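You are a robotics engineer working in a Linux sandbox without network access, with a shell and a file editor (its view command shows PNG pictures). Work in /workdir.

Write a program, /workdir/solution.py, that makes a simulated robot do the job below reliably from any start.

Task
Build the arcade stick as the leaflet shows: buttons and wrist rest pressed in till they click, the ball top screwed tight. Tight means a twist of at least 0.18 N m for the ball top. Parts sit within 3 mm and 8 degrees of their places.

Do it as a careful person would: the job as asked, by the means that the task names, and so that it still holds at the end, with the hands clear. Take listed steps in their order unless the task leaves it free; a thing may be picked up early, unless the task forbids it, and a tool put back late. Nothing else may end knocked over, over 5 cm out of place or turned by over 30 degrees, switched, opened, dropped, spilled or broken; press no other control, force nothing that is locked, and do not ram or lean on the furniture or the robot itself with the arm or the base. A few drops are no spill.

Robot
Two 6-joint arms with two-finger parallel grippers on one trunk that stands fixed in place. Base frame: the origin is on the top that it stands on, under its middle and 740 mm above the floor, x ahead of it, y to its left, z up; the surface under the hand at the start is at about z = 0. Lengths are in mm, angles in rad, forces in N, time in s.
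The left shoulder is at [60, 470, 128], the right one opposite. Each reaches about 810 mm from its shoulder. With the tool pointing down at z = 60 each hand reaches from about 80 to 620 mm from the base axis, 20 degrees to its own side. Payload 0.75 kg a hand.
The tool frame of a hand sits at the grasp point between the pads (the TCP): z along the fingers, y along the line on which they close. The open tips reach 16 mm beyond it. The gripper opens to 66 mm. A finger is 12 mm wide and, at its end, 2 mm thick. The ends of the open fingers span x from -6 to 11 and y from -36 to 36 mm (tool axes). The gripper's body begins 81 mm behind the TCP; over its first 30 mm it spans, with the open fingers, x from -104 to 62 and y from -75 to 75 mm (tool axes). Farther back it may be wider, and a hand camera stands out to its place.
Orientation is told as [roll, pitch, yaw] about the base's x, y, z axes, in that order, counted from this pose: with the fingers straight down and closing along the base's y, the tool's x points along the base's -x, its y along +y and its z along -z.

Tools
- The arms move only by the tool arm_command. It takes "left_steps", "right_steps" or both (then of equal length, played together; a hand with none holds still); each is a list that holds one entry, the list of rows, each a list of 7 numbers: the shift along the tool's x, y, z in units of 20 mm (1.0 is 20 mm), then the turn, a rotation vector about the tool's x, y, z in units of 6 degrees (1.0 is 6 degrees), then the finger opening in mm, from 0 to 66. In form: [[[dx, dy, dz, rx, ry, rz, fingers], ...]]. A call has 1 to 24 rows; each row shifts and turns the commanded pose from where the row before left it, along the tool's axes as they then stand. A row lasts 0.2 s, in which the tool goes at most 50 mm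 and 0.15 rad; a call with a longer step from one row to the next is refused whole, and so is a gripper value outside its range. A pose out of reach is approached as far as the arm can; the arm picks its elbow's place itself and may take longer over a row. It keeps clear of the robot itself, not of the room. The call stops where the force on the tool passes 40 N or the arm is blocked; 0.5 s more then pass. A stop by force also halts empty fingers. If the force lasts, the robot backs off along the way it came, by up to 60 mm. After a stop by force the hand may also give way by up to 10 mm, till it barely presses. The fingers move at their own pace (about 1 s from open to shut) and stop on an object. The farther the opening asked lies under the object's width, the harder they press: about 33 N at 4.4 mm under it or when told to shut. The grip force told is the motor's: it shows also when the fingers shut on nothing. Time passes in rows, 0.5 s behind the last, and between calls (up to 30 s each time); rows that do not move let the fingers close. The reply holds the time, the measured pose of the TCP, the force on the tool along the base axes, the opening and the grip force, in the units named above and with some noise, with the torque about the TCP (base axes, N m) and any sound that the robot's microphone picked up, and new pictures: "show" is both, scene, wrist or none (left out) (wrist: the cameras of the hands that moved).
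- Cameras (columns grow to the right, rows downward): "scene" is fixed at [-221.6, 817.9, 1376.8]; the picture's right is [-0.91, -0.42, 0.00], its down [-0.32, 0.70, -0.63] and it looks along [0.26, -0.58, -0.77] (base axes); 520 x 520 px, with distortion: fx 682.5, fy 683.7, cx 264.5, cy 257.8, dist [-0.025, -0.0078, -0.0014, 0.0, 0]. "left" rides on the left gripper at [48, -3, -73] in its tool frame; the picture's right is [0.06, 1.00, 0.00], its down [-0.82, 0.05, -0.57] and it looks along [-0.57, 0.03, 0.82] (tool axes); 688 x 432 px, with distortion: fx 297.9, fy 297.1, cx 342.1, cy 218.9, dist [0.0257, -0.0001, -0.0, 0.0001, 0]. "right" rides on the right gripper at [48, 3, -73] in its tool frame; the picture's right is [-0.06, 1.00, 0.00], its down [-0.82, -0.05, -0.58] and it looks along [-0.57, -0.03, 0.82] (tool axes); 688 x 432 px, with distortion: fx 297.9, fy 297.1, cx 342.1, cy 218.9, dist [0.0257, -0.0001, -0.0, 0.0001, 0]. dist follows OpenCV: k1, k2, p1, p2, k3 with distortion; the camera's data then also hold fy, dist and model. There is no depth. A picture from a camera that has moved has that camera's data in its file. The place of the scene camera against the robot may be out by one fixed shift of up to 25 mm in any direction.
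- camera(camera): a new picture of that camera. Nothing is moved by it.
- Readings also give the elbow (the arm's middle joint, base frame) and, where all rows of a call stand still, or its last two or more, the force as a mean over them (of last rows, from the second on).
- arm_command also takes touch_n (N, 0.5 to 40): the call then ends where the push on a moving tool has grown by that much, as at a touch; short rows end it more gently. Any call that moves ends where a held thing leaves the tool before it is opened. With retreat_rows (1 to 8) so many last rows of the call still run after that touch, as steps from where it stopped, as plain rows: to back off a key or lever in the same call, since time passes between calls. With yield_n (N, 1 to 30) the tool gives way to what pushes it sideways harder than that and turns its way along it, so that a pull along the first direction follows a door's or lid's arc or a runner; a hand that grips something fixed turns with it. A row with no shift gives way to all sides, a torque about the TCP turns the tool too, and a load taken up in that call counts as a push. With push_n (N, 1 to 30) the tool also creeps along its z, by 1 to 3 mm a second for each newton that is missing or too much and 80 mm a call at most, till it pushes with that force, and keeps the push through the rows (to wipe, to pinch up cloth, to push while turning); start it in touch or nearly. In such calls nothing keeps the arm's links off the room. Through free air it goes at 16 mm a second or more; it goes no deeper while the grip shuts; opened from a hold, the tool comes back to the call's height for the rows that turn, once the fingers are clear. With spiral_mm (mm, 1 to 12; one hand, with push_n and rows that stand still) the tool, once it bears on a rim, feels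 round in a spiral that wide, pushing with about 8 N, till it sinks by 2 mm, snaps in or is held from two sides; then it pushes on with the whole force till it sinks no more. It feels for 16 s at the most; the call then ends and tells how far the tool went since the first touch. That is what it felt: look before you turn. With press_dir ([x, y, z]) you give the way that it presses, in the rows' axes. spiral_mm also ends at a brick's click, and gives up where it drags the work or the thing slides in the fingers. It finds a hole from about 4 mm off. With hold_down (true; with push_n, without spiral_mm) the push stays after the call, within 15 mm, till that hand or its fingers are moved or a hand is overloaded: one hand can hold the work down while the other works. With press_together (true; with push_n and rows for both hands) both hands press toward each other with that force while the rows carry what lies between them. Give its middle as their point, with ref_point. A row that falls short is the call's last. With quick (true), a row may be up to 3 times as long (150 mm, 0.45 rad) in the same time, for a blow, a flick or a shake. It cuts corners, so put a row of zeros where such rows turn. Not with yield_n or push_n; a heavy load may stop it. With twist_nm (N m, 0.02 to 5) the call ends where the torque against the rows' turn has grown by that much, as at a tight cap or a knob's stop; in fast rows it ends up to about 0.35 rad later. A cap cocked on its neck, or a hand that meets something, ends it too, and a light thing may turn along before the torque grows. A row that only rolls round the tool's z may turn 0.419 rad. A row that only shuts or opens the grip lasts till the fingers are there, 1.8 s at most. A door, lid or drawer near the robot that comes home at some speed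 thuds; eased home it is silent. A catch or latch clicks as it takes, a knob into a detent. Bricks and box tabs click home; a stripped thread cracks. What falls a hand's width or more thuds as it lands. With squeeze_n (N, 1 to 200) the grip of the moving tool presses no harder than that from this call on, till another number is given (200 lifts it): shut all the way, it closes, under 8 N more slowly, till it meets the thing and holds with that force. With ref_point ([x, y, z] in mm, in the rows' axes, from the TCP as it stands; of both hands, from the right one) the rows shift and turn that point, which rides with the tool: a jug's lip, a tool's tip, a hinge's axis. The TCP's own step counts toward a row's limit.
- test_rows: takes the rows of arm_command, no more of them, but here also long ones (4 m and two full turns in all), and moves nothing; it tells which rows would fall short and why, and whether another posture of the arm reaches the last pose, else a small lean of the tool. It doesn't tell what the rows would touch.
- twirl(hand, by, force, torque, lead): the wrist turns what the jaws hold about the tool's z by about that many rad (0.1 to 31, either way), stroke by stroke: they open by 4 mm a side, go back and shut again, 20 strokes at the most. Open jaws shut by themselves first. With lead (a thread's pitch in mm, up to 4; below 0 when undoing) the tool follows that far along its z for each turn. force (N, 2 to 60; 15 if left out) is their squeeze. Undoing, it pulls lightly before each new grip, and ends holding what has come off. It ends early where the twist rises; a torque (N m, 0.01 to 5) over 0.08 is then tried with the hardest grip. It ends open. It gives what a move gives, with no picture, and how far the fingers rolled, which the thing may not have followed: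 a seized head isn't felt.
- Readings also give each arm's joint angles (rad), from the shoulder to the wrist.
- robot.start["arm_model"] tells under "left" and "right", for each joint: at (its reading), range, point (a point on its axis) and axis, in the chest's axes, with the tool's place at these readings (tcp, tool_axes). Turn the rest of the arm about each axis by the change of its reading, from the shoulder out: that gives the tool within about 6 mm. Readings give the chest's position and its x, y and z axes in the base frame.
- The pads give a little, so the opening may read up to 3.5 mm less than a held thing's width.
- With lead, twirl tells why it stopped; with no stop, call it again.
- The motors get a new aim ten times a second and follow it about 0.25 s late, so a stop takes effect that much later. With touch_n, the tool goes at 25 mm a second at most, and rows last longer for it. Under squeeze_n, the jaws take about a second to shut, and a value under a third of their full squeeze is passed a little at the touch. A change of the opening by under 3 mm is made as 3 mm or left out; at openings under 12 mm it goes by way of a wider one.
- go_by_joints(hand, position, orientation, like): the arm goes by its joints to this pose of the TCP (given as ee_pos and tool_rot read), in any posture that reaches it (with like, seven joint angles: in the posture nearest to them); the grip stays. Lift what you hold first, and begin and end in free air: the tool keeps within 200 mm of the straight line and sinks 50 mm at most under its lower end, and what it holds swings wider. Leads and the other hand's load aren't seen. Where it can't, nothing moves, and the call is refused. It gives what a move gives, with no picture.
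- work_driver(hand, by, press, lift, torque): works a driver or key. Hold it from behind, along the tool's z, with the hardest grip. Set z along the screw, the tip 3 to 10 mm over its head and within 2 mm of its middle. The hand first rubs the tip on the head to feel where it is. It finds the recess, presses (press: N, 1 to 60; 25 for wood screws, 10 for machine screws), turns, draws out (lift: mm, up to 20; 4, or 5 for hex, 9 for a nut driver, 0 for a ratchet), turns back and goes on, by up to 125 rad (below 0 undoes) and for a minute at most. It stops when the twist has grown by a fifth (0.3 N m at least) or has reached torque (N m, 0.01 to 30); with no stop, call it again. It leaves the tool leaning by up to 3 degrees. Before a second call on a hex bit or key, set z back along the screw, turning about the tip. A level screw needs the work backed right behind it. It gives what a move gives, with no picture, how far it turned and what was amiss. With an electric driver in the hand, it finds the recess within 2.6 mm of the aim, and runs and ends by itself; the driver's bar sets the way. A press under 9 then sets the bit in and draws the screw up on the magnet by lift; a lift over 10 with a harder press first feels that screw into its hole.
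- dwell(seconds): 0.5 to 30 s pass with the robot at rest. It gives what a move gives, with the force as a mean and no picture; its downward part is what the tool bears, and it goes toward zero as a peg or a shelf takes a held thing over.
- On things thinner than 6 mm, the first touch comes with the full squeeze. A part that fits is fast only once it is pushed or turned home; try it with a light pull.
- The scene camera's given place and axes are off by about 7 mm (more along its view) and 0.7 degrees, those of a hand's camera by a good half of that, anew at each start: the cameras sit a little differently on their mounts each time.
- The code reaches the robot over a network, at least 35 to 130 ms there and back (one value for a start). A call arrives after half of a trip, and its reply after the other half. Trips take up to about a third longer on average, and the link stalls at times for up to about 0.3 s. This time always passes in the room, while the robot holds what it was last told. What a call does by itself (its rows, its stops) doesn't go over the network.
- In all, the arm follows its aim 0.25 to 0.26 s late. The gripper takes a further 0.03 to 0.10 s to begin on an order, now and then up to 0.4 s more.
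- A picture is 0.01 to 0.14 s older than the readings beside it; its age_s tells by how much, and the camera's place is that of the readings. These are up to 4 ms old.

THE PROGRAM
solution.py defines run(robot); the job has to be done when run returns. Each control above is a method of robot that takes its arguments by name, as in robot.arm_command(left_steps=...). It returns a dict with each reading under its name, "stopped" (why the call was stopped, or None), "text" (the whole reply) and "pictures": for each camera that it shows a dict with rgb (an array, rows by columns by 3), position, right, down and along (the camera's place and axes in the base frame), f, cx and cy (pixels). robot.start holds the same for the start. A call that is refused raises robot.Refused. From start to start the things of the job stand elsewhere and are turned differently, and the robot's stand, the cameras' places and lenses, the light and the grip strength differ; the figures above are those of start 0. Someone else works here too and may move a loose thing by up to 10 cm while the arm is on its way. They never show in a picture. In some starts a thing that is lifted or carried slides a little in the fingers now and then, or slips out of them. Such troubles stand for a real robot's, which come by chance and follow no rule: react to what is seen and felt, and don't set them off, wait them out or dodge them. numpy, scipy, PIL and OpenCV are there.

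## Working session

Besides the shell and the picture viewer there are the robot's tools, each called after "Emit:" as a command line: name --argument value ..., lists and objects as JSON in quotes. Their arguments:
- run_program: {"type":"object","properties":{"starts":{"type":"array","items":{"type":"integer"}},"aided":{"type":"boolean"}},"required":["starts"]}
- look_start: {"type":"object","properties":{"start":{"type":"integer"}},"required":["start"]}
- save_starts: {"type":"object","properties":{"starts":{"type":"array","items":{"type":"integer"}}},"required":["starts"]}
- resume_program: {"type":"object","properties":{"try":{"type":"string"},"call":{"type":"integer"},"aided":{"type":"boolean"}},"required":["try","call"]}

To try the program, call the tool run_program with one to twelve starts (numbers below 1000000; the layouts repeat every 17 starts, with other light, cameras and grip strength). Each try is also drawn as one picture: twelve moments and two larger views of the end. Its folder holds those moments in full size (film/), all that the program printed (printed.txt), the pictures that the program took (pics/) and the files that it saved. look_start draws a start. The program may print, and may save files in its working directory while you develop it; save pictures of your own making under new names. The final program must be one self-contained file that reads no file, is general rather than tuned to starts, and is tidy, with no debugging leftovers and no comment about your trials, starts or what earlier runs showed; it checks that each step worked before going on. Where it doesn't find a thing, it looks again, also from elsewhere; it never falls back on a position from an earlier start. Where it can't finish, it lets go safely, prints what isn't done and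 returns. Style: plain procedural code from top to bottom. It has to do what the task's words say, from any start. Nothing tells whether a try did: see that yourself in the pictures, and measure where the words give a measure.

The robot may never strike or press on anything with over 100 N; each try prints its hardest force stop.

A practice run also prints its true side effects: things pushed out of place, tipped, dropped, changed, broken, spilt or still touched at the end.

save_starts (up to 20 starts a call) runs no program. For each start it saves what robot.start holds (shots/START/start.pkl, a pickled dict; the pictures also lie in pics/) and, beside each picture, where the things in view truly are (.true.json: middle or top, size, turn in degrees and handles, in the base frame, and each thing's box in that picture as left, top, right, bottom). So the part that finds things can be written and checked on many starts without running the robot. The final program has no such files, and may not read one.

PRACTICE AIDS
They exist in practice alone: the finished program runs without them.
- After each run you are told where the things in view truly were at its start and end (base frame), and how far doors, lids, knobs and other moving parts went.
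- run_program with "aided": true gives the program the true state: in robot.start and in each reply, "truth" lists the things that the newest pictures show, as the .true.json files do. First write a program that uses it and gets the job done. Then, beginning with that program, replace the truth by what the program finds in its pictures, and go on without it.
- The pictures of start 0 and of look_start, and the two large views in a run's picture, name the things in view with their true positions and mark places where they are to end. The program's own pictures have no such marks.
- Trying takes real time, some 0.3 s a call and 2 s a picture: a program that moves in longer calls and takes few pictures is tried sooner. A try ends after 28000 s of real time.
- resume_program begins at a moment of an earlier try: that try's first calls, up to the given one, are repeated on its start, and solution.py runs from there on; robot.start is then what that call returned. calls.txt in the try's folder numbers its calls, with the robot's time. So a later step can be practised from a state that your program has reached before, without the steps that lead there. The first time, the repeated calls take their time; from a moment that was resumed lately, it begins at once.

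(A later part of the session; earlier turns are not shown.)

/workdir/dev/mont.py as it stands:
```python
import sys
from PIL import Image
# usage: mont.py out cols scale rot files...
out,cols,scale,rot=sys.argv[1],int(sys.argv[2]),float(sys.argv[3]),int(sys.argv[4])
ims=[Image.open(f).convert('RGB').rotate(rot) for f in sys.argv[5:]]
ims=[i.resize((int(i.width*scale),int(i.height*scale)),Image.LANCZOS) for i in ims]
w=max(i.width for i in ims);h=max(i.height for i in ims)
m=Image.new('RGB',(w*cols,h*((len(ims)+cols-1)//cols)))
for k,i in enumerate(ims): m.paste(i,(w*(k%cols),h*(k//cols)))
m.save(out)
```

```bash
cd /workdir && grep -n "^def \|^class " solution.py | head -200
```

```text
26:class Unfinished(Exception):
32:def turn(vector):
37:def turn_vector(matrix):
41:def pose(position=(0, 0, 0), axes=np.eye(3)):
47:def inverse(frame):
51:def carry(frame, points):
56:def shifted(frame, by):
60:def nudged(frame, change):
65:def flat_pose(x, y, z, yaw):
69:def yaw_of(frame):
73:def tool_axes(yaw, pitch=0.0, roll=0.0):
77:def unit(vectors):
81:def square(columns):
87:def turn_onto(start, end):
95:def angle_between(one, other):
99:def wrapped(angle):
103:def spokes(count):
126:def make_arm(robot, name):
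147:def forward(arm, joints):
158:def solve_joints(arm, goal, joints):
171:def wrist_reach(arm, frame):
176:def elbow_room(arm, frame):
183:def posture(arm, goal):
199:def take_reading(arm, reply):
213:def tool_pose(arm):
218:def off_by(arm, goal):
223:def rows_along(frames, grip):
232:def path_between(arm, start, end, stride):
250:def send(arm, rows, **options):
261:def still_rows(arm, count):
265:def leads(arm, joints):
270:def aim_for(arm, goal, free):
285:def move(arm, goal, stride=40.0, free=True, **options):
303:def renew_aim(arm):
317:def set_grip(arm, opening):
322:def settle(arm, goal, within=0.4, stride=20.0):
332:def lower(arm, tool, first, last, force=6.0):
344:def push_along(arm, steps, **options):
351:def withdraw(arm, by):
372:def make_view(arm, picture):
377:def look(arm):
382:def project(view, points, camera=None):
397:def rays(view, pixels):
405:def at_height(view, pixels, height):
411:def finger_edges(width):
423:def clear_of_fingers(view, margin=3):
437:def inside(mask, pixels, border=2):
444:def colours(view):
449:def sample(image, pixels):
453:def edge_normals(view, points, tangents, camera=None):
460:def rises(image, pixels, normals, offsets):
466:def peaks(strength, offsets):
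480:def misses(view, edges, camera=None, frame=None):
487:def joined(edges, more):
491:def robust_fit(errors, priors, start, scale):
504:def level_map(view, image, height):
512:def best_placement(maps, templates, size, yaws):
541:def case_edges():
572:def fit_case(view, case, spans, parts=()):
614:def guess_case(views):
632:def seek_case(view, case, parts=()):
643:def find_finger_edges(view, span):
653:def renew_views(views):
661:def calibrate_mount(arm, views):
674:def calibrate(arms, views, case):
726:def hull(kind, spacing=7):
733:def colour_mask(view, colour):
750:def layers(view, colour):
758:def log_shade(view):
765:def rest_outline(view, frame):
783:def outline(view, kind, frame):
800:def unblocked(view, points, colour=None):
814:def cover(view, things):
824:def match_groove(view, kind, frame, offsets, clear):
836:def match_colour(view, colour, frame, points, normals, offsets, clear):
847:def match_cap(view, part, frame, offsets, clear):
854:def match_outline(view, part, frame, span):
864:def fit_part(views, part, frame, slack, spans):
885:def filling(view, part, frame):
896:def lying(kind, spot, floor, axis):
902:def has_heading(kind, frame):
907:def showing(views, part, frame):
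919:def groove(view, kind, spot, percentile):
929:def groove_agrees(views, part, frame):
941:def judge(views, part, frame):
957:def blobs(world, view, part):
974:def open_seats(world, part):
980:def beyond_edge(base, half, spot):
985:def floors_under(world, part, frame):
1000:def guesses(world, views, part, upset):
1023:def at_seat(world, spot, part):
1030:def within_job(world, spot):
1037:def candidates(world, views, part, upset):
1047:def guess_rest(views, floor):
1056:def find_board(world, views):
1068:def best_bar(evidence, half):
1077:def list_parts():
1091:def mark_blocks(world, views):
1099:def is_taken(world, colour, frame):
1105:def find_parts(world, views, wanted):
1128:def map_clutter(views, case):
1166:def map_heights(world, without=None):
1191:def hand_points(opening):
1204:def clearance(heights, points):
1210:def room_for(maps, points):
1215:def lifted(arm, frame, height):
1226:def way_is_free(arm, heights, points, start, end):
1237:def travel(world, arm, goal, part=None):
1273:def park(arm):
1278:def rise(arm):
1285:def facing(arm, spot, axes, distance):
1290:def sweep(arm, variation=0.0):
1302:def balance_colours(arm, views):
1313:def look_at_case(arm, case, count):
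1334:def match_case(arms, views, case):
1348:def survey(right, left):
1378:def look_down_at(world, arm, spot, count):
1395:def follow_case(world, views):
1410:def make_way(world, arm):
1418:def look_all_over(world, variation):
1434:def find_case_again(world):
1441:def look_at_spots(world, part, spots, count):
1453:def search(world, part):
1490:def is_endwise(kind, hold):
1495:def toward_hand(kind, frame, axes):
1501:def grasp_pose(kind, frame, axes):
1514:def breadth(kind, hold):
1519:def backed(tool, distance):
1524:def lean_of(hold):
1529:def upright_axes(hold, yaw):
1534:def can_build(world, arm, kind, hold, allowance=0.0):
1539:def ease(arm, tool):
1545:def plan_grasp(world, part):
1578:def hand_view(view):
1583:def measure_hold(view, part):
1597:def see_part(world, view, part):
1611:def ball_turn(view, before, frame):
1619:def look_closely(world, arm, part, axes):
1634:def still_holds(arm, part):
1646:def pick(world, arm, part, axes, opening):
1675:def drag_clear(world, arm, part, axes):
1692:def fetch(world, part):
1707:def resting_axes(kind, hold, yaw):
1719:def can_go_on(world, part, frame):
1731:def plan_setting(world, arm, part):
1758:def set_down(world, arm, part):
1777:def put_away(world, arm, part):
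1793:def find_hole(view, centre):
1814:def inspect_ball(world, part):
1855:def see_case(world, view, parts):
1862:def release_room(maps, part, tool):
1872:def seat_options(world, part):
1892:def line_up(world, part):
1924:def feel_for_seat(arm):
1934:def slide_in(arm):
1945:def insert(world, part, tool):
1965:def wears_sleeve(view, case):
1973:def is_seated(world, view, part):
1992:def in_own_seat(world, part):
1997:def level_disc(world):
2009:def clicked(arm):
2014:def press(world, part):
2046:def twist(arm, hold, angle, **options):
2055:def stroke(arm, part, hold, frictions):
2071:def set_on_stud(world, part, tool):
2089:def see_ball(view, part, middle):
2095:def screw_home(world, part):
2124:def install(world, part):
2135:def make_fast(world, part):
2160:def build_in(world, part):
2189:def look_round(world):
2198:def let_go(arm):
2207:def run(robot):
```

```bash
cd /workdir && sed -n 1480,1855p solution.py
```

```text
PITCHES = (0.0, -0.15, 0.15, -0.3, 0.3, -0.45, 0.45, -0.6, 0.6, -0.75, 0.75)
# The most that a part may lean in the fingers and still be stood up when it is set down.
RIGHTABLE = 1.0
HOVER = 45.0
# Where the closed fingers end, in the tool frame.
CLOSED_TIPS = np.array([3.3, 0.0, 15.8])
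# What it costs to have room for only so many of the margins.
CRAMPED = (np.inf, 12, 6, 3, 1.5, 0.5, 0)


def is_endwise(kind, hold):
    """Whether a part is held by its ends."""
    return kind != "ball top" and abs(hold[1, 2]) > 0.7


def toward_hand(kind, frame, axes):
    """A part's pose, told end for end where it is the same both ways and its top points away from the hand."""
    flip = kind in ("sleeve", "dust disc") and frame[:3, 2] @ axes[:, 2] > 0
    return frame @ np.diag([-1.0, 1, -1, 1]) if flip else frame


def grasp_pose(kind, frame, axes):
    """The tool's pose, with these axes, that grips a resting part."""
    along, point, _ = GRIPS[kind]
    along *= not is_endwise(kind, axes.T @ frame[:3, :3])
    tool = pose(carry(toward_hand(kind, frame, axes), along * UP) - axes @ point, axes)
    floor = carry(frame, CLOUDS[kind])[:, 2].min()
    if kind == "dust disc":
        floor = -np.inf if abs(floor - PEG_SHOULDER) < 4 or floor > CASE_TOP + 15 else floor - 1.3
    elif floor > CASE_TOP - 20:
        floor = max(floor, CASE_TOP)
    return shifted(tool, max(floor + 1.0 - carry(tool, [TIP_FRONT, TIP_REAR])[:, 2].min(), 0) * UP)


def breadth(kind, hold):
    """How wide a part is between the fingers."""
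    return np.ptp(CLOUDS[kind] @ hold[1, :3])


def backed(tool, distance):
    """A tool's pose drawn back along its fingers."""
    return tool @ pose(-distance * UP)


def lean_of(hold):
    """The hand's pitch at which the part that it holds is upright."""
    return np.arctan2(hold[0, 2], -hold[2, 2])


def upright_axes(hold, yaw):
    """The tool's axes, at a yaw, at which the part that it holds is upright."""
    return turn(yaw * UP) @ turn_onto(TOOL_DOWN @ hold[:3, 2], UP) @ TOOL_DOWN


def can_build(world, arm, kind, hold, allowance=0.0):
    """Whether a part can be built in as this hand holds it."""
    return arm is world["right"] and angle_between(hold[:3, 2], -UP) < GRIPS[kind][2] + allowance


def ease(arm, tool):
    """A cost for the wrist's turn from the middle of its range and for stretching; None out of reach."""
    joints = posture(arm, tool)
    return None if joints is None else 0.25 * joints[5] ** 2 + 3 * max(0.6 - joints[2], 0)


def plan_grasp(world, part):
    """The best grasp of a part: the arm, the tool's axes and the opening; None if there is none."""
    kind, frame, maps, best = part["kind"], part["frame"], map_heights(world, part), (130, None)
    way = frame[:3, 0] if kind == "wrist rest" else frame[:3, 2]
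    quarters = (0, 2) if kind in ("wrist rest", "ball top") else range(4)
    yaws = YAWS if np.hypot(*way[:2]) < 0.04 else np.arctan2(way[1], way[0]) + np.pi / 2 * np.array(quarters)
    pitches = PITCHES[:7] if kind == "wrist rest" else PITCHES
    for arm, yaw, pitch in product((world["right"], world["left"]), yaws, pitches):
        axes = tool_axes(yaw, pitch)
        tool = grasp_pose(kind, frame, axes)
        costs = [ease(arm, place) for place in (tool, backed(tool, HOVER))]
        if None in costs:
            continue
        hold = inverse(tool) @ toward_hand(kind, frame, axes)
        failures = sum(np.abs(tool - other).max() < 12 and angle_between(axes[:, 0], other[:3, 0]) < 0.6
                       for other in part["blocked"])
        # The hand leans far over the wrist rest only where it can take it no other way.
        cost = max(costs) + 4 * abs(pitch) + 8 * failures + 60 * (kind == "wrist rest" and abs(pitch) > 0.2)
        if not can_build(world, arm, kind, hold):
            lean = abs(lean_of(hold))
            cost += 35 if is_endwise(kind, hold) else 5 + 8 * max(lean - 0.7, 0) + 10 * (lean > RIGHTABLE)
        for gap in (20, 14, 9):
            opening = breadth(kind, hold) + gap
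            points = np.vstack([carry(backed(tool, back), hand_points(wide))
                                for back, wide in ((0, opening), (HOVER / 2, opening), (HOVER, OPEN))])
            # Where no grasp has room by the map, the one that lacks the least is felt for.
            room = room_for(maps, points)
            total = cost + 0.1 * (20 - gap) + (CRAMPED[room] if room else 45 - 2 * clearance(maps[0], points))
            if total < best[0]:
                best = (total, (arm, axes, opening))
    return best[1]


def hand_view(view):
    """A view with its camera told in the tool frame."""
    return dict(view, camera=view["mount"], blocks=(), held=True)


def measure_hold(view, part):
    """Where a part sits in the fingers, from a view of that hand and where it sat before; None if it is not seen."""
    kind, best = part["kind"], (0.45, None)
    slack = {"wrist rest": (5, 0.3, 2, 0, 2, 1), "ball top": (5, 0.5, 2, 0, 0, 0)}.get(kind, (5, 0.5, 2, 0, 4, 0))
    for shift in ((0, 0, 0), (0, 0, 4), (4, 0, 0), (-4, 0, 0)):
        guess = shifted(part["hold"], shift)
        fitted, ((fit, shown),) = fit_part([hand_view(view)], part, guess, slack, (12, 8, 5, 3, 2))
        if fit / (shown + 3) > best[0] + 0.03:
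            best = (fit / (shown + 3), fitted)
        if best[0] > 0.75:
            break
    return best[1]


def see_part(world, view, part):
    """A resting part's pose as a close view shows it, or None where it is not about where it was."""
    mark_blocks(world, [view])
    kind, before, best = part["kind"], part["frame"], (0.0, None)
    for floor in floors_under(world, part, before):
        frame = pose(lying(kind, before[:3, 3], floor, before[:3, 2])[:3, 3], before[:3, :3])
        frame = fit_part([view], part, frame, (10, 10, 0, 0, 0, 10 * has_heading(kind, frame)), (24, 16, 10, 6))[0]
        mark, frame = judge([view], part, frame)
        mark -= 0.3 if np.linalg.norm((frame - before)[:2, 3]) < 3 else 0.55
        if mark > best[0]:
            best = (mark, frame)
    return best[1]


def ball_turn(view, before, frame):
    """The ball's axes from the hole that a view shows, or else from how far it has rolled off its side."""
    hole = find_hole(view, frame[:3, 3])[1]
    if hole is not None:
        return turn_onto(UP, -hole)
    return turn(np.cross(UP, (frame - before)[:3, 3]) / BALL * (before[2, 2] < 0.95)) @ before[:3, :3]


def look_closely(world, arm, part, axes):
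    """A resting part's pose as the hand sees it from just above its grasp, or None."""
    tool = grasp_pose(part["kind"], part["frame"], axes)
    for aside in (40, 20, 0) if part["kind"] == "sleeve" and part["frame"][2, 2] > 0.7 else (0, 30):
        if travel(world, arm, backed(tool, HOVER) @ pose((aside, 0, 0))):
            view = look(arm)
            frame = see_part(world, view, part)
            if frame is not None and part["kind"] == "ball top":
                return pose(frame[:3, 3], ball_turn(view, part["frame"], frame))
            if frame is not None:
                return frame
    part["blocked"].append(tool)
    return None


def still_holds(arm, part):
    """Whether a part is still between the fingers; if not, notes where it was lost and opens them."""
    if part["hold"] is None:
        return False
    width = breadth(part["kind"], part["hold"])
    if arm["width"] < 0.55 * width or "left the tool" in (arm["reply"]["stopped"] or ""):
        print(f"The {part['name']} slipped out of the fingers.")
        part["hold"], part["last seen"] = None, tool_pose(arm)[:3, 3] * (1, 1, 0)
        set_grip(arm, width + 9)
    return part["hold"] is not None


def pick(world, arm, part, axes, opening):
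    """Looks at a part from close by, takes it and lifts it; tells whether the hand has it."""
    kind, before, arm["grip"] = part["kind"], part["frame"], OPEN
    part["last seen"], part["frame"] = before[:3, 3], look_closely(world, arm, part, axes)
    frame = part["frame"]
    if frame is None:
        return False
    if np.linalg.norm((frame - before)[:3, 3]) > 9 or angle_between(frame[:3, 2], before[:3, 2]) > 0.35:
        # It is not as the grasp was planned for.
        return False
    if has_heading(kind, frame):
        axes = frame[:3, :3] @ before[:3, :3].T @ axes
    tool, arm["grip"] = grasp_pose(kind, frame, axes), opening
    if posture(arm, tool) is None:
        return False
    near = move(arm, backed(tool, HOVER - 5), 15) and move(arm, backed(tool, 7), 5, touch_n=12)
    if near and settle(arm, tool, 0.9, 4):
        set_grip(arm, 0)
        hold = inverse(tool_pose(arm)) @ toward_hand(kind, frame, axes)
        if -6 < arm["width"] - breadth(kind, hold) < 2.5:
            part["hold"], part["frame"] = shifted(hold, (0, -hold[1, 3], 0)), None
            withdraw(arm, 30 * UP)
            return still_holds(arm, part)
        set_grip(arm, opening)
    part["blocked"].append(tool)
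    withdraw(arm, HOVER * -axes[:, 2])
    return False


def drag_clear(world, arm, part, axes):
    """Drags the wrist rest aside by its pad if the fingers have no room round it; tells whether that was needed."""
    frame, maps, points = part["frame"], map_heights(world, part), hand_points(2 * REST_HALF[1] + 9)
    tool = grasp_pose(part["kind"], frame, axes)
    rooms = {aside: room_for(maps[:4], carry(tool @ pose((0, aside, 0)), points)) for aside in (0, 20, -20, 35, -35)}
    aside = max(rooms, key=rooms.get)
    if rooms[0] > 1 or aside == 0 or frame[2, 3] > CASE_TOP:
        return False
    on_pad, arm["grip"] = pose(carry(frame, REST_HALF[2] * UP) - axes @ CLOSED_TIPS, axes), 0.0
    if travel(world, arm, shifted(on_pad, HOVER * UP)) and move(arm, shifted(on_pad, 6 * UP), 5, touch_n=12):
        lower(arm, on_pad, 3.5, -6.5)
        push_along(arm, [(0, aside / 12)] * 16, push_n=5)
    withdraw(arm, HOVER * UP)
    part["last seen"], part["frame"] = frame[:3, 3], None
    return True


def fetch(world, part):
    """Takes a part with the hand that suits it; gives that arm, or None."""
    if part["frame"] is None:
        return None
    grasp = plan_grasp(world, part)
    if grasp is None:
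        part["last seen"], part["frame"] = part["frame"][:3, 3], None
        return None
    arm, axes, opening = grasp
    make_way(world, arm)
    if part is world["rest"] and drag_clear(world, arm, part, axes):
        return None
    return arm if pick(world, arm, part, axes, opening) else None


def resting_axes(kind, hold, yaw):
    """The tool's axes, at a yaw, that stand a held part up, or else lay it as a step toward that."""
    lean, most = lean_of(hold), max(PITCHES)
    if is_endwise(kind, hold):
        return tool_axes(yaw)
    if abs(lean) < most and abs(hold[1, 2]) < 0.3:
        return upright_axes(hold, yaw)
    if kind != "ball top" and abs(lean) > RIGHTABLE:
        lean -= np.sign(lean) * np.pi / 2
    return tool_axes(yaw, np.clip(lean, -most, most))


def can_go_on(world, part, frame):
    """Whether a part that is left at this pose stands upright or can be turned farther that way by its next grasp."""
    tilt = angle_between(toward_hand(part["kind"], frame, TOOL_DOWN)[:3, 2], UP)
    if tilt < 0.4:
        return True
    grasp = plan_grasp(world, dict(part, frame=frame, blocked=[]))
    if grasp is None:
        return False
    hold = grasp[1].T @ toward_hand(part["kind"], frame, grasp[1])[:3, :3]
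    return not is_endwise(part["kind"], hold) and abs(lean_of(hold)) < max(tilt - 0.55, 0.2)


def plan_setting(world, arm, part):
    """The tool's pose that rests its part on a free patch of the table within the right hand's reach."""
    kind, hold, maps, options = part["kind"], part["hold"], map_heights(world, part), []
    free, clear_of_tall = (cv2.distanceTransform(np.uint8(maps[0] <= height), cv2.DIST_L2, 5) * MAP_CELL
                           for height in (0, 30))
    cost = (np.linalg.norm(MAP_SPOTS - tool_pose(arm)[:3, 3], axis=2) / 100
            - np.minimum(free, 80) / 10 - np.minimum(clear_of_tall, 130) / 20)[::8, ::8].ravel()
    spots, hand = MAP_SPOTS[::8, ::8].reshape(-1, 3), hand_points(arm["width"] + 20)
    usable = (free[::8, ::8].ravel() > 22) & (spots[:, 0] > 130) & (spots[:, 1] > -440)
    for one, reach in ((world["right"], 520), (arm, 560)):
        away = np.linalg.norm((spots - one["points"][1])[:, :2], axis=1)
        usable &= (away < reach) & (away > 230)
    for index, yaw in product(np.flatnonzero(usable)[np.argsort(cost[usable])][:80], YAWS[::2]):
        axes = resting_axes(kind, hold, yaw)
        frame = lying(kind, spots[index], 0.3, axes @ hold[:3, 2])
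        tool = pose(frame[:3, 3] - axes @ hold[:3, 3], axes)
        tool = shifted(tool, max(0.5 - carry(tool, hand[hand[:, 2] > 0])[:, 2].min(), 0) * UP)
        total = cost[index] + CRAMPED[room_for(maps, carry(tool, np.vstack([hand, hand - HOVER * UP])))]
        if kind == "wrist rest":
            total += CRAMPED[room_for(maps, carry(tool @ hold, hull(kind)) + UP)]
        costs = [ease(arm, place) for place in (tool, shifted(tool, 30 * UP))] if total < np.inf else [None]
        if None not in costs:
            options.append((total + max(costs), tool))
    tools = [tool for _, tool in sorted(options, key=lambda option: option[0])]
    return next((tool for tool in tools[:60] if can_go_on(world, part, tool @ hold)), tools[0] if tools else None)


def set_down(world, arm, part):
    """Rests a held part on the table, as nearly upright as the hand can, and lets go."""
    kind, seen = part["kind"], measure_hold(look(arm), part)
    part["hold"] = part["hold"] if seen is None else seen
    tool = plan_setting(world, arm, part)
    if tool is None or not travel(world, arm, shifted(tool, 25 * UP), part):
        return
    if move(arm, shifted(tool, 5 * UP), 5, touch_n=10):
        lower(arm, tool, 2.5, 0.0)
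    if still_holds(arm, part):
        frame = tool_pose(arm) @ part["hold"]
        if kind != "ball top" and frame[2, 2] > 0.9:
            frame[:3, :3] = turn_onto(frame[:3, 2], UP) @ frame[:3, :3]
        part["frame"], part["hold"], part["blocked"] = frame, None, []
        set_grip(arm, arm["width"] + 5)
    set_grip(arm, arm["grip"] + 12)
    withdraw(arm, HOVER * -tool[:3, 2])


def put_away(world, arm, part):
    """Frees a hand of the part that it may still hold."""
    for _ in range(3):
        if still_holds(arm, part):
            set_down(world, arm, part)
    if part["hold"] is not None:
        raise Unfinished(f"the {part['name']} could not be set down")


# ---------------------------------------------------------------- the ball's hole

# Where the right hand holds the ball out, and how the left hand is turned to look at it.
SHOWING = pose((330, 0, 260), tool_axes(np.radians(60), -1.0))
PEERING = tool_axes(np.radians(-120), -1.0)


def find_hole(view, centre):
    """How clearly a view shows the ball's hole, a dark spot with red all round it, and its direction or None."""
    red, green, _ = colours(view).transpose(2, 0, 1) + 6
    toward = turn_onto(UP, unit(view["camera"][:3, 3] - centre))
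    grid = np.radians(np.array(list(product(np.arange(-66, 67, 1.5), repeat=2))))
    grid = grid[np.hypot(*grid.T) < np.radians(66)]
    frames = toward @ Rotation.from_rotvec(np.column_stack([grid, np.zeros(len(grid))])).as_matrix()

    def ring(image, radius):
        points = centre + np.einsum("nij,kj->nki", frames, radius * spokes(12) + 16.0 * UP)
        return sample(image, project(view, points).reshape(len(frames), -1, 2))

    dark = np.log(np.hstack([ring(red, 0.8), ring(red, 1.8)]).mean(axis=1))
    score = (np.log(np.sort(ring(red, 4.3))[:, 1]) - dark) * (np.sort(ring(red / green, 4.3))[:, 2] > 1.3)
    if score.max() < 0.25:
        return 0.0, None
    near = frames[:, :, 2] @ frames[score.argmax(), :, 2] > np.cos(0.2)
    weights = near * np.maximum(score - 0.5 * score.max(), 0)
    return score.max(), unit(weights @ frames[:, :, 2])


def inspect_ball(world, part):
    """Shows the held ball to the left camera and notes which way its hole points; tells whether that was seen."""
    right, left, found = world["right"], world["left"], []
    left["grip"] = OPEN
    if not (travel(world, right, SHOWING, part) and still_holds(right, part)
            and travel(world, left, facing(left, SHOWING[:3, 3], PEERING, 185))):
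        return False
    view = look(right)
    seen = measure_hold(view, part)
    part["hold"] = part["hold"] if seen is None else seen
    found.append(find_hole(hand_view(view), part["hold"][:3, 3]))
    for roll in (0.0, 2.0, -2.0):
        if move(right, SHOWING @ pose(axes=turn(roll * UP))) and still_holds(right, part):
            view, guess = look(left), tool_pose(right) @ part["hold"]
            ball, ((fit, _),) = fit_part([view], part, guess, (15, 15, 15, 0, 0, 0), (28, 18, 10, 6, 3, 2))
            score, hole = find_hole(view, ball[:3, 3])
            if fit > 15 and hole is not None:
                found.append((score, tool_pose(right)[:3, :3].T @ hole))
    make_way(world, right)
    if not still_holds(right, part):
        return False
    best = max(found, key=lambda entry: entry[0])[1]
    # An unseen hole may lie under a finger.
    hole = unit(np.array([0.0, 1.0, -0.3])) if best is None else unit(
        sum(score * way for score, way in found if way is not None and angle_between(way, best) < 0.2))
    part["hold"][:3, :3] = turn_onto(UP, -hole)
    return best is not None


# ---------------------------------------------------------------- building

# For each kind: how far above its seat it first meets the case or the lever, and where it is let go.
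HEIGHTS = {"arcade button": (16.2, 10.0), "menu button": (16.2, 10.0), "wrist rest": (7.0, 0.5),
           "sleeve": (37.0, 4.0), "dust disc": (37.0, 8.0), "ball top": (10.0, 0.0)}
CLICKING = ("arcade button", "menu button", "wrist rest")
# How far above its seat a button stands when it is cocked in its hole.
COCKED = 8.0
# How the wrist rest is brought to its recess, in the tool frame: drawn back, with its far end dipping.
REST_APPROACH = pose((7, 0, 0), turn((0, 0.03, 0)))


def see_case(world, view, parts):
```

```bash
cd /workdir && ls runs/072_start255 && ls runs/072_start255/pics | grep -E "^(49[0-9]|50[0-9]|51[0-9]|55[0-9]|56[0-9]|60[0-9])_.*png"; python3 dev/mont.py pics/s255.png 3 0.6 0 runs/072_start255/pics/{494_right,502_right,504_left,506_left,513_left,552_right,554_left,556_left,559_left}.png
```

```text
calls.txt
film
film.png
pics
printed.txt
solution.py
491_right.png
494_right.png
502_right.png
504_left.png
506_left.png
513_left.png
516_left.png
518_left.png
552_right.png
554_left.png
556_left.png
559_left.png
561_right.png
600_right.png
602_left.png
604_left.png
607_left.png
```

View /workdir/pics/s255.png

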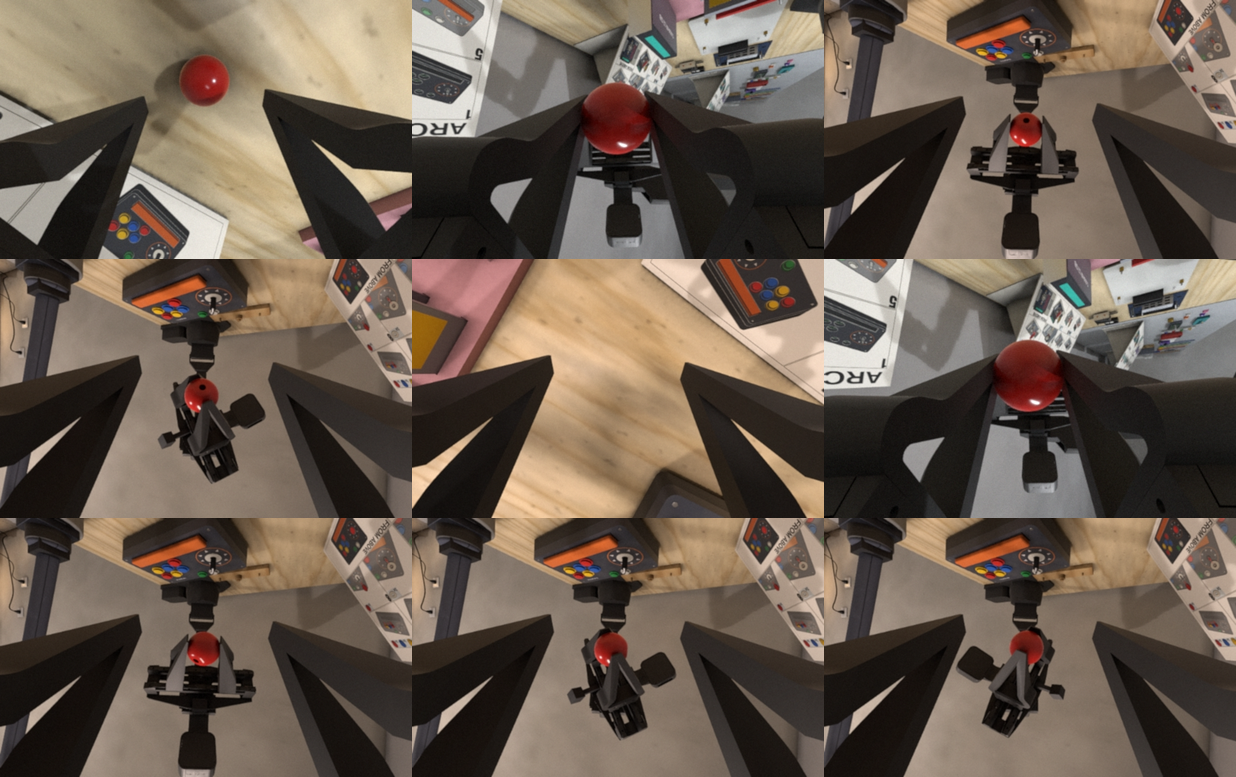

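```bash
cd /workdir && sed -n 106,356p solution.py; grep -n "GRIPS" -A4 solution.py | head -20
```

```text
    return np.column_stack([np.cos(angles), np.sin(angles), np.zeros(count)])


# ---------------------------------------------------------------- arms

JOINTS = [0, 1, 3, 4, 5, 6]
LINK, WRIST = 303.0, 200.0
REACH = 584.0
TRAVEL_HEIGHT = 150.0
OPEN = 66.0
# How far the command must lead each joint to move it down (row 0) and up (row 1) its range,
# and what each metre of reach adds to that.
LEAD = np.array([[-1.5, 4, -13, -2, -3, -3], [1.5, 5, -1.5, 2, 1, 2.5]]) / 1000
LEAD_BY_REACH = np.array([[0, -74, 0, 0, 0, 0], [0, -22, 0, 0, 0, 0]]) / 1000
# How far from its goal each joint is left rather than turned back. The other joints make up for it,
# weighing the tool's misses against the squares of their own turns.
PLAY = np.array([1, 4, 4, 1, 1, 4]) / 1000
WEIGHTS, DAMPING = np.array([1, 1, 0.4, 40, 40, 20]), 900.0


def make_arm(robot, name):
    start = robot.start
    model, picture = start["arm_model"][name], start["pictures"][name]
    chest = np.array(start["chest position"], float)
    arm = {
        "robot": robot, "name": name, "grip": OPEN, "heard": [], "adrift": True, "lens": picture,
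        "offsets": np.zeros(6), "gains": np.ones(3), "elbow limit": 505.0 if name == "right" else 540.0,
        "axes": unit(np.array(model["axis"], float)[JOINTS]),
        "points": np.array(model["point"], float)[JOINTS] + chest,
        "at": np.array(model["at"], float)[JOINTS],
        "range": np.array(model["range"], float)[JOINTS],
        "home": pose(model["tcp"] + chest, square(model["tool_axes"])),
        "lead": LEAD.copy(),
    }
    take_reading(arm, start)
    camera = pose(picture["position"], square([picture["right"], picture["down"], picture["along"]]))
    arm["given_mount"] = arm["mount"] = inverse(arm["read"]) @ camera
    arm["aim"] = arm["joints"] + leads(arm, arm["joints"]).mean(axis=0)
    return arm


def forward(arm, joints):
    """The tool's pose at these joint angles, and its Jacobian."""
    frame, axes, points = np.eye(4), np.empty((6, 3)), np.empty((6, 3))
    for i, (axis, point) in enumerate(zip(arm["axes"], arm["points"])):
        axes[i], points[i] = frame[:3, :3] @ axis, carry(frame, point)
        spin = turn(axis * (joints[i] - arm["at"][i]))
        frame = frame @ pose(point - spin @ point, spin)
    frame = frame @ arm["home"]
    return frame, np.vstack([np.cross(axes, frame[:3, 3] - points).T, axes.T])


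def solve_joints(arm, goal, joints):
    """The joint angles near a guess that give a pose, or None."""
    joints = np.array(joints, float)
    for _ in range(25):
        frame, jacobian = forward(arm, joints)
        miss = np.r_[goal[:3, 3] - frame[:3, 3], turn_vector(goal[:3, :3] @ frame[:3, :3].T)]
        step = np.linalg.lstsq(jacobian, miss, rcond=None)[0]
        joints += step * min(1.0, 0.5 / (np.abs(step).max() + 1e-12))
        if np.abs(step).max() < 1e-5:
            return joints
    return None


def wrist_reach(arm, frame):
    """The way from the shoulder to the wrist."""
    return frame[:3, 3] - WRIST * frame[:3, 2] - arm["points"][1]


def elbow_room(arm, frame):
    """How much farther the elbow, which folds back as the hand comes near, may go toward the wall."""
    reach = wrist_reach(arm, frame)
    slope = np.arctan2(reach[2], np.hypot(*reach[:2])) + np.arccos(min(np.linalg.norm(reach) / (2 * LINK), 1))
    return arm["elbow limit"] - abs(arm["points"][1][1] + LINK * np.cos(slope) * unit(reach[:2])[1])


def posture(arm, goal):
    """The joint readings that put the tool truly at a pose, or None where it is out of reach."""
    reach = wrist_reach(arm, goal)
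    if np.linalg.norm(reach) > REACH or np.hypot(*reach[:2]) < 100 or elbow_room(arm, goal) < 0:
        return None
    side = arm["axes"][0][2]
    heading = np.arctan2(reach[1], reach[0])
    yaw = np.arctan2(-goal[0, 1], goal[1, 1])
    joints = solve_joints(arm, goal, [side * heading, 0.2, 1.5, 0.0, 1.4, side * wrapped(heading - yaw)])
    if joints is None:
        return None
    joints = wrapped(joints - arm["offsets"])
    in_range = (joints > arm["range"][:, 0] + 0.15) & (joints < arm["range"][:, 1] - 0.15)
    return joints if in_range.all() and joints[4] > 0.2 and abs(joints[3]) < 1.7 else None


def take_reading(arm, reply):
    name = arm["name"]
    roll, pitch, yaw = reply[name + "_tool_rot"]
    arm["read"] = pose(reply[name + "_ee_pos"], tool_axes(yaw, pitch, roll))
    rough = np.array(reply[name + "_joint angles"], float)[JOINTS]
    fine = solve_joints(arm, arm["read"], rough)
    arm["joints"] = fine if fine is not None and np.abs(fine - rough).max() < 0.02 else rough
    arm["width"] = reply[name + "_width"]
    arm["force"] = np.array(reply.get(name + "_mean force", reply[name + "_wrist_force"]), float)
    arm["twist"] = -arm["read"][:3, 2] @ reply[name + "_ft_torque"]
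    arm["reply"] = reply
    arm["heard"] += [line for line in reply.get("text", "").splitlines() if line.startswith("heard")]


def tool_pose(arm):
    """Where the tool truly is."""
    return forward(arm, arm["joints"] + arm["offsets"])[0]


def off_by(arm, goal):
    """How far the tool is from a pose, its height counting less."""
    return np.linalg.norm((tool_pose(arm) - goal)[:3, 3] * WEIGHTS[:3])


def rows_along(frames, grip):
    """The rows of arm_command that lead through these poses."""
    rows = []
    for before, after in zip(frames, frames[1:]):
        step = inverse(before) @ after
        rows.append([*step[:3, 3] / 20, *np.degrees(turn_vector(step[:3, :3])) / 6, grip])
    return [[float(value) for value in row] for row in rows]


def path_between(arm, start, end, stride):
    """Poses from one set of joint angles to another: straight but for the elbow's sake, never round a joint's stop."""
    first, last = forward(arm, start)[0][:3, 3], forward(arm, end)[0][:3, 3]
    count = int(max(1, np.ceil(np.linalg.norm(last - first) / stride)))
    while True:
        frames = [pose(first + share * (last - first), forward(arm, start + share * (end - start))[0][:3, :3])
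                  for share in np.linspace(0, 1, count + 1)]
        least = min(0.0, elbow_room(arm, frames[0]), elbow_room(arm, frames[-1])) - 2
        for frame in frames:
            while elbow_room(arm, frame) < least and np.linalg.norm(wrist_reach(arm, frame)) < REACH - 100:
                frame[:2, 3] += 3 * unit(wrist_reach(arm, frame)[:2])
        steps = [np.linalg.norm((a - b)[:3, 3]) for a, b in zip(frames, frames[1:])]
        turns = [np.linalg.norm(turn_vector(a[:3, :3].T @ b[:3, :3])) for a, b in zip(frames, frames[1:])]
        if max(turns) < 0.14 and max(steps) < 48:
            return frames
        count = max(count + 1, int(count * max(turns) / 0.14))


def send(arm, rows, **options):
    """Plays rows; tells whether they all ran."""
    for first in range(0, len(rows), 24):
        reply = arm["robot"].arm_command(**{arm["name"] + "_steps": [rows[first:first + 24]]}, **options)
        take_reading(arm, reply)
        if reply["stopped"] or "approached as far as" in reply["text"]:
            arm["aim"], arm["adrift"] = arm["joints"].copy(), True
            return False
    return True


def still_rows(arm, count):
    return [[0.0] * 6 + [float(arm["grip"])] for _ in range(count)]


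def leads(arm, joints):
    """How far the command must lead the joints, down and up, in this posture."""
    return arm["lead"] + LEAD_BY_REACH * np.hypot(*wrist_reach(arm, forward(arm, joints)[0])[:2]) / 1000


def aim_for(arm, goal, free):
    """The joint command that brings the tool to rest at a goal against the joints' friction."""
    gap, lead, (down, up) = goal - arm["joints"], arm["aim"] - arm["joints"], leads(arm, goal)
    stays = (np.abs(gap) < PLAY) & (gap * (lead - (down + up) / 2) < 0)
    if not stays.all():
        jacobian = forward(arm, goal + arm["offsets"])[1] * WEIGHTS[:, None]
        others, miss = jacobian[:, ~stays], jacobian[:, stays] @ gap[stays]
        gap[~stays] += np.linalg.solve(others.T @ others + DAMPING * np.eye(others.shape[1]), others.T @ miss)
    # A joint that sticks just short of its goal is urged harder.
    urged = free & (np.abs(gap) < 0.012)
    going = np.where(gap > 0, np.where(urged, np.maximum(lead, up), up), np.where(urged, np.minimum(lead, down), down))
    resting = np.clip(lead, 0.8 * down + 0.2 * up, 0.2 * down + 0.8 * up) if free else lead
    return arm["joints"] + np.where(stays | (np.abs(gap) < 0.0006), resting, gap + going)


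def move(arm, goal, stride=40.0, free=True, **options):
    """Takes the tool straight to a true pose; tells whether nothing stopped it. Free moves teach the friction."""
    joints = posture(arm, goal)
    if joints is None:
        return False
    before, aim = arm["joints"], aim_for(arm, joints, free)
    rows = rows_along(path_between(arm, arm["aim"], aim, stride), arm["grip"])
    arm["aim"] = aim
    if not send(arm, rows + still_rows(arm, 1), **options):
        return False
    moved = arm["joints"] - before
    if free and not arm["adrift"] and np.abs(moved).max() < 0.3:
        error = np.clip(aim - arm["joints"] - leads(arm, joints), -0.008, 0.008)
        error *= np.array([moved < -0.004, moved > 0.004])
        arm["lead"] += 0.08 * (error.sum(axis=0) + error / 2)
    return True


def renew_aim(arm):
    """Makes the commanded pose known again after a call that left it open. Only in free air."""
    aim = arm["joints"] + leads(arm, arm["joints"]).mean(axis=0)
    frame = forward(arm, aim)[0]
    angles = Rotation.from_matrix(frame[:3, :3] @ TOOL_DOWN).as_euler("xyz")
    try:
        take_reading(arm, arm["robot"].go_by_joints(
            hand=arm["name"], position=frame[:3, 3].tolist(), orientation=angles.tolist(),
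            like=np.insert(aim, 2, 0.0).tolist()))
    except arm["robot"].Refused:
        return
    arm["aim"], arm["adrift"] = aim, False


def set_grip(arm, opening):
    arm["grip"] = float(np.clip(opening, 0, OPEN))
    send(arm, still_rows(arm, 3))


def settle(arm, goal, within=0.4, stride=20.0):
    """Takes the tool to a pose and corrects it until it is that near; tells whether nothing was in the way."""
    for attempt in range(7):
        if not move(arm, goal, stride) or np.linalg.norm(arm["force"]) > 20:
            return False
        if off_by(arm, goal) < within * (1 + attempt / 4):
            return True
    return off_by(arm, goal) < 3


def lower(arm, tool, first, last, force=6.0):
    """Lowers the hand from one height over a pose to another; tells whether nothing held it up."""
    for height in np.linspace(first, last, int(np.ceil((first - last) / 2.5)) + 1):
        goal = shifted(tool, height * UP)
        if not move(arm, goal, 3):
            return False
        lag, push = tool_pose(arm)[2, 3] - goal[2, 3], arm["force"][2]
        if push > force or lag > (1.5 if push > 4.5 else 3.5):
            return False
    return True


def push_along(arm, steps, **options):
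    """Keeps the hand pushing straight down while it takes these steps along its x and y."""
    rows = [[x / 20, y / 20, 0.0, 0.0, 0.0, 0.0, arm["grip"]] for x, y in steps]
    send(arm, rows, press_dir=(-tool_pose(arm)[2, :3]).tolist(), **options)
    arm["aim"], arm["adrift"] = arm["joints"].copy(), True


def withdraw(arm, by):
    """Moves the hand off what it may touch, and makes its commanded pose known again."""
    for share in (1.0, 0.6, 0.3):
        if posture(arm, shifted(tool_pose(arm), share * by)) is not None:
            move(arm, shifted(tool_pose(arm), share * by), 8.0)
            break
1471:GRIPS = {
1472-    "arcade button": (5.0, (3.0, 0, 10.5), 0.46),
1473-    "menu button": (5.0, (3.0, 0, 10.5), 0.46),
1474-    "wrist rest": (2.7, (3.0, 0, 11.5), 0.05),
1475-    "sleeve": (7.0, (3.0, 0, 10.0), 0.2),
--
1503:    along, point, _ = GRIPS[kind]
1504-    along *= not is_endwise(kind, axes.T @ frame[:3, :3])
1505-    tool = pose(carry(toward_hand(kind, frame, axes), along * UP) - axes @ point, axes)
1506-    floor = carry(frame, CLOUDS[kind])[:, 2].min()
1507-    if kind == "dust disc":
--
1536:    return arm is world["right"] and angle_between(hold[:3, 2], -UP) < GRIPS[kind][2] + allowance
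1537-
1538-
1539-def ease(arm, tool):
1540-    """A cost for the wrist's turn from the middle of its range and for stretching; None out of reach."""
```

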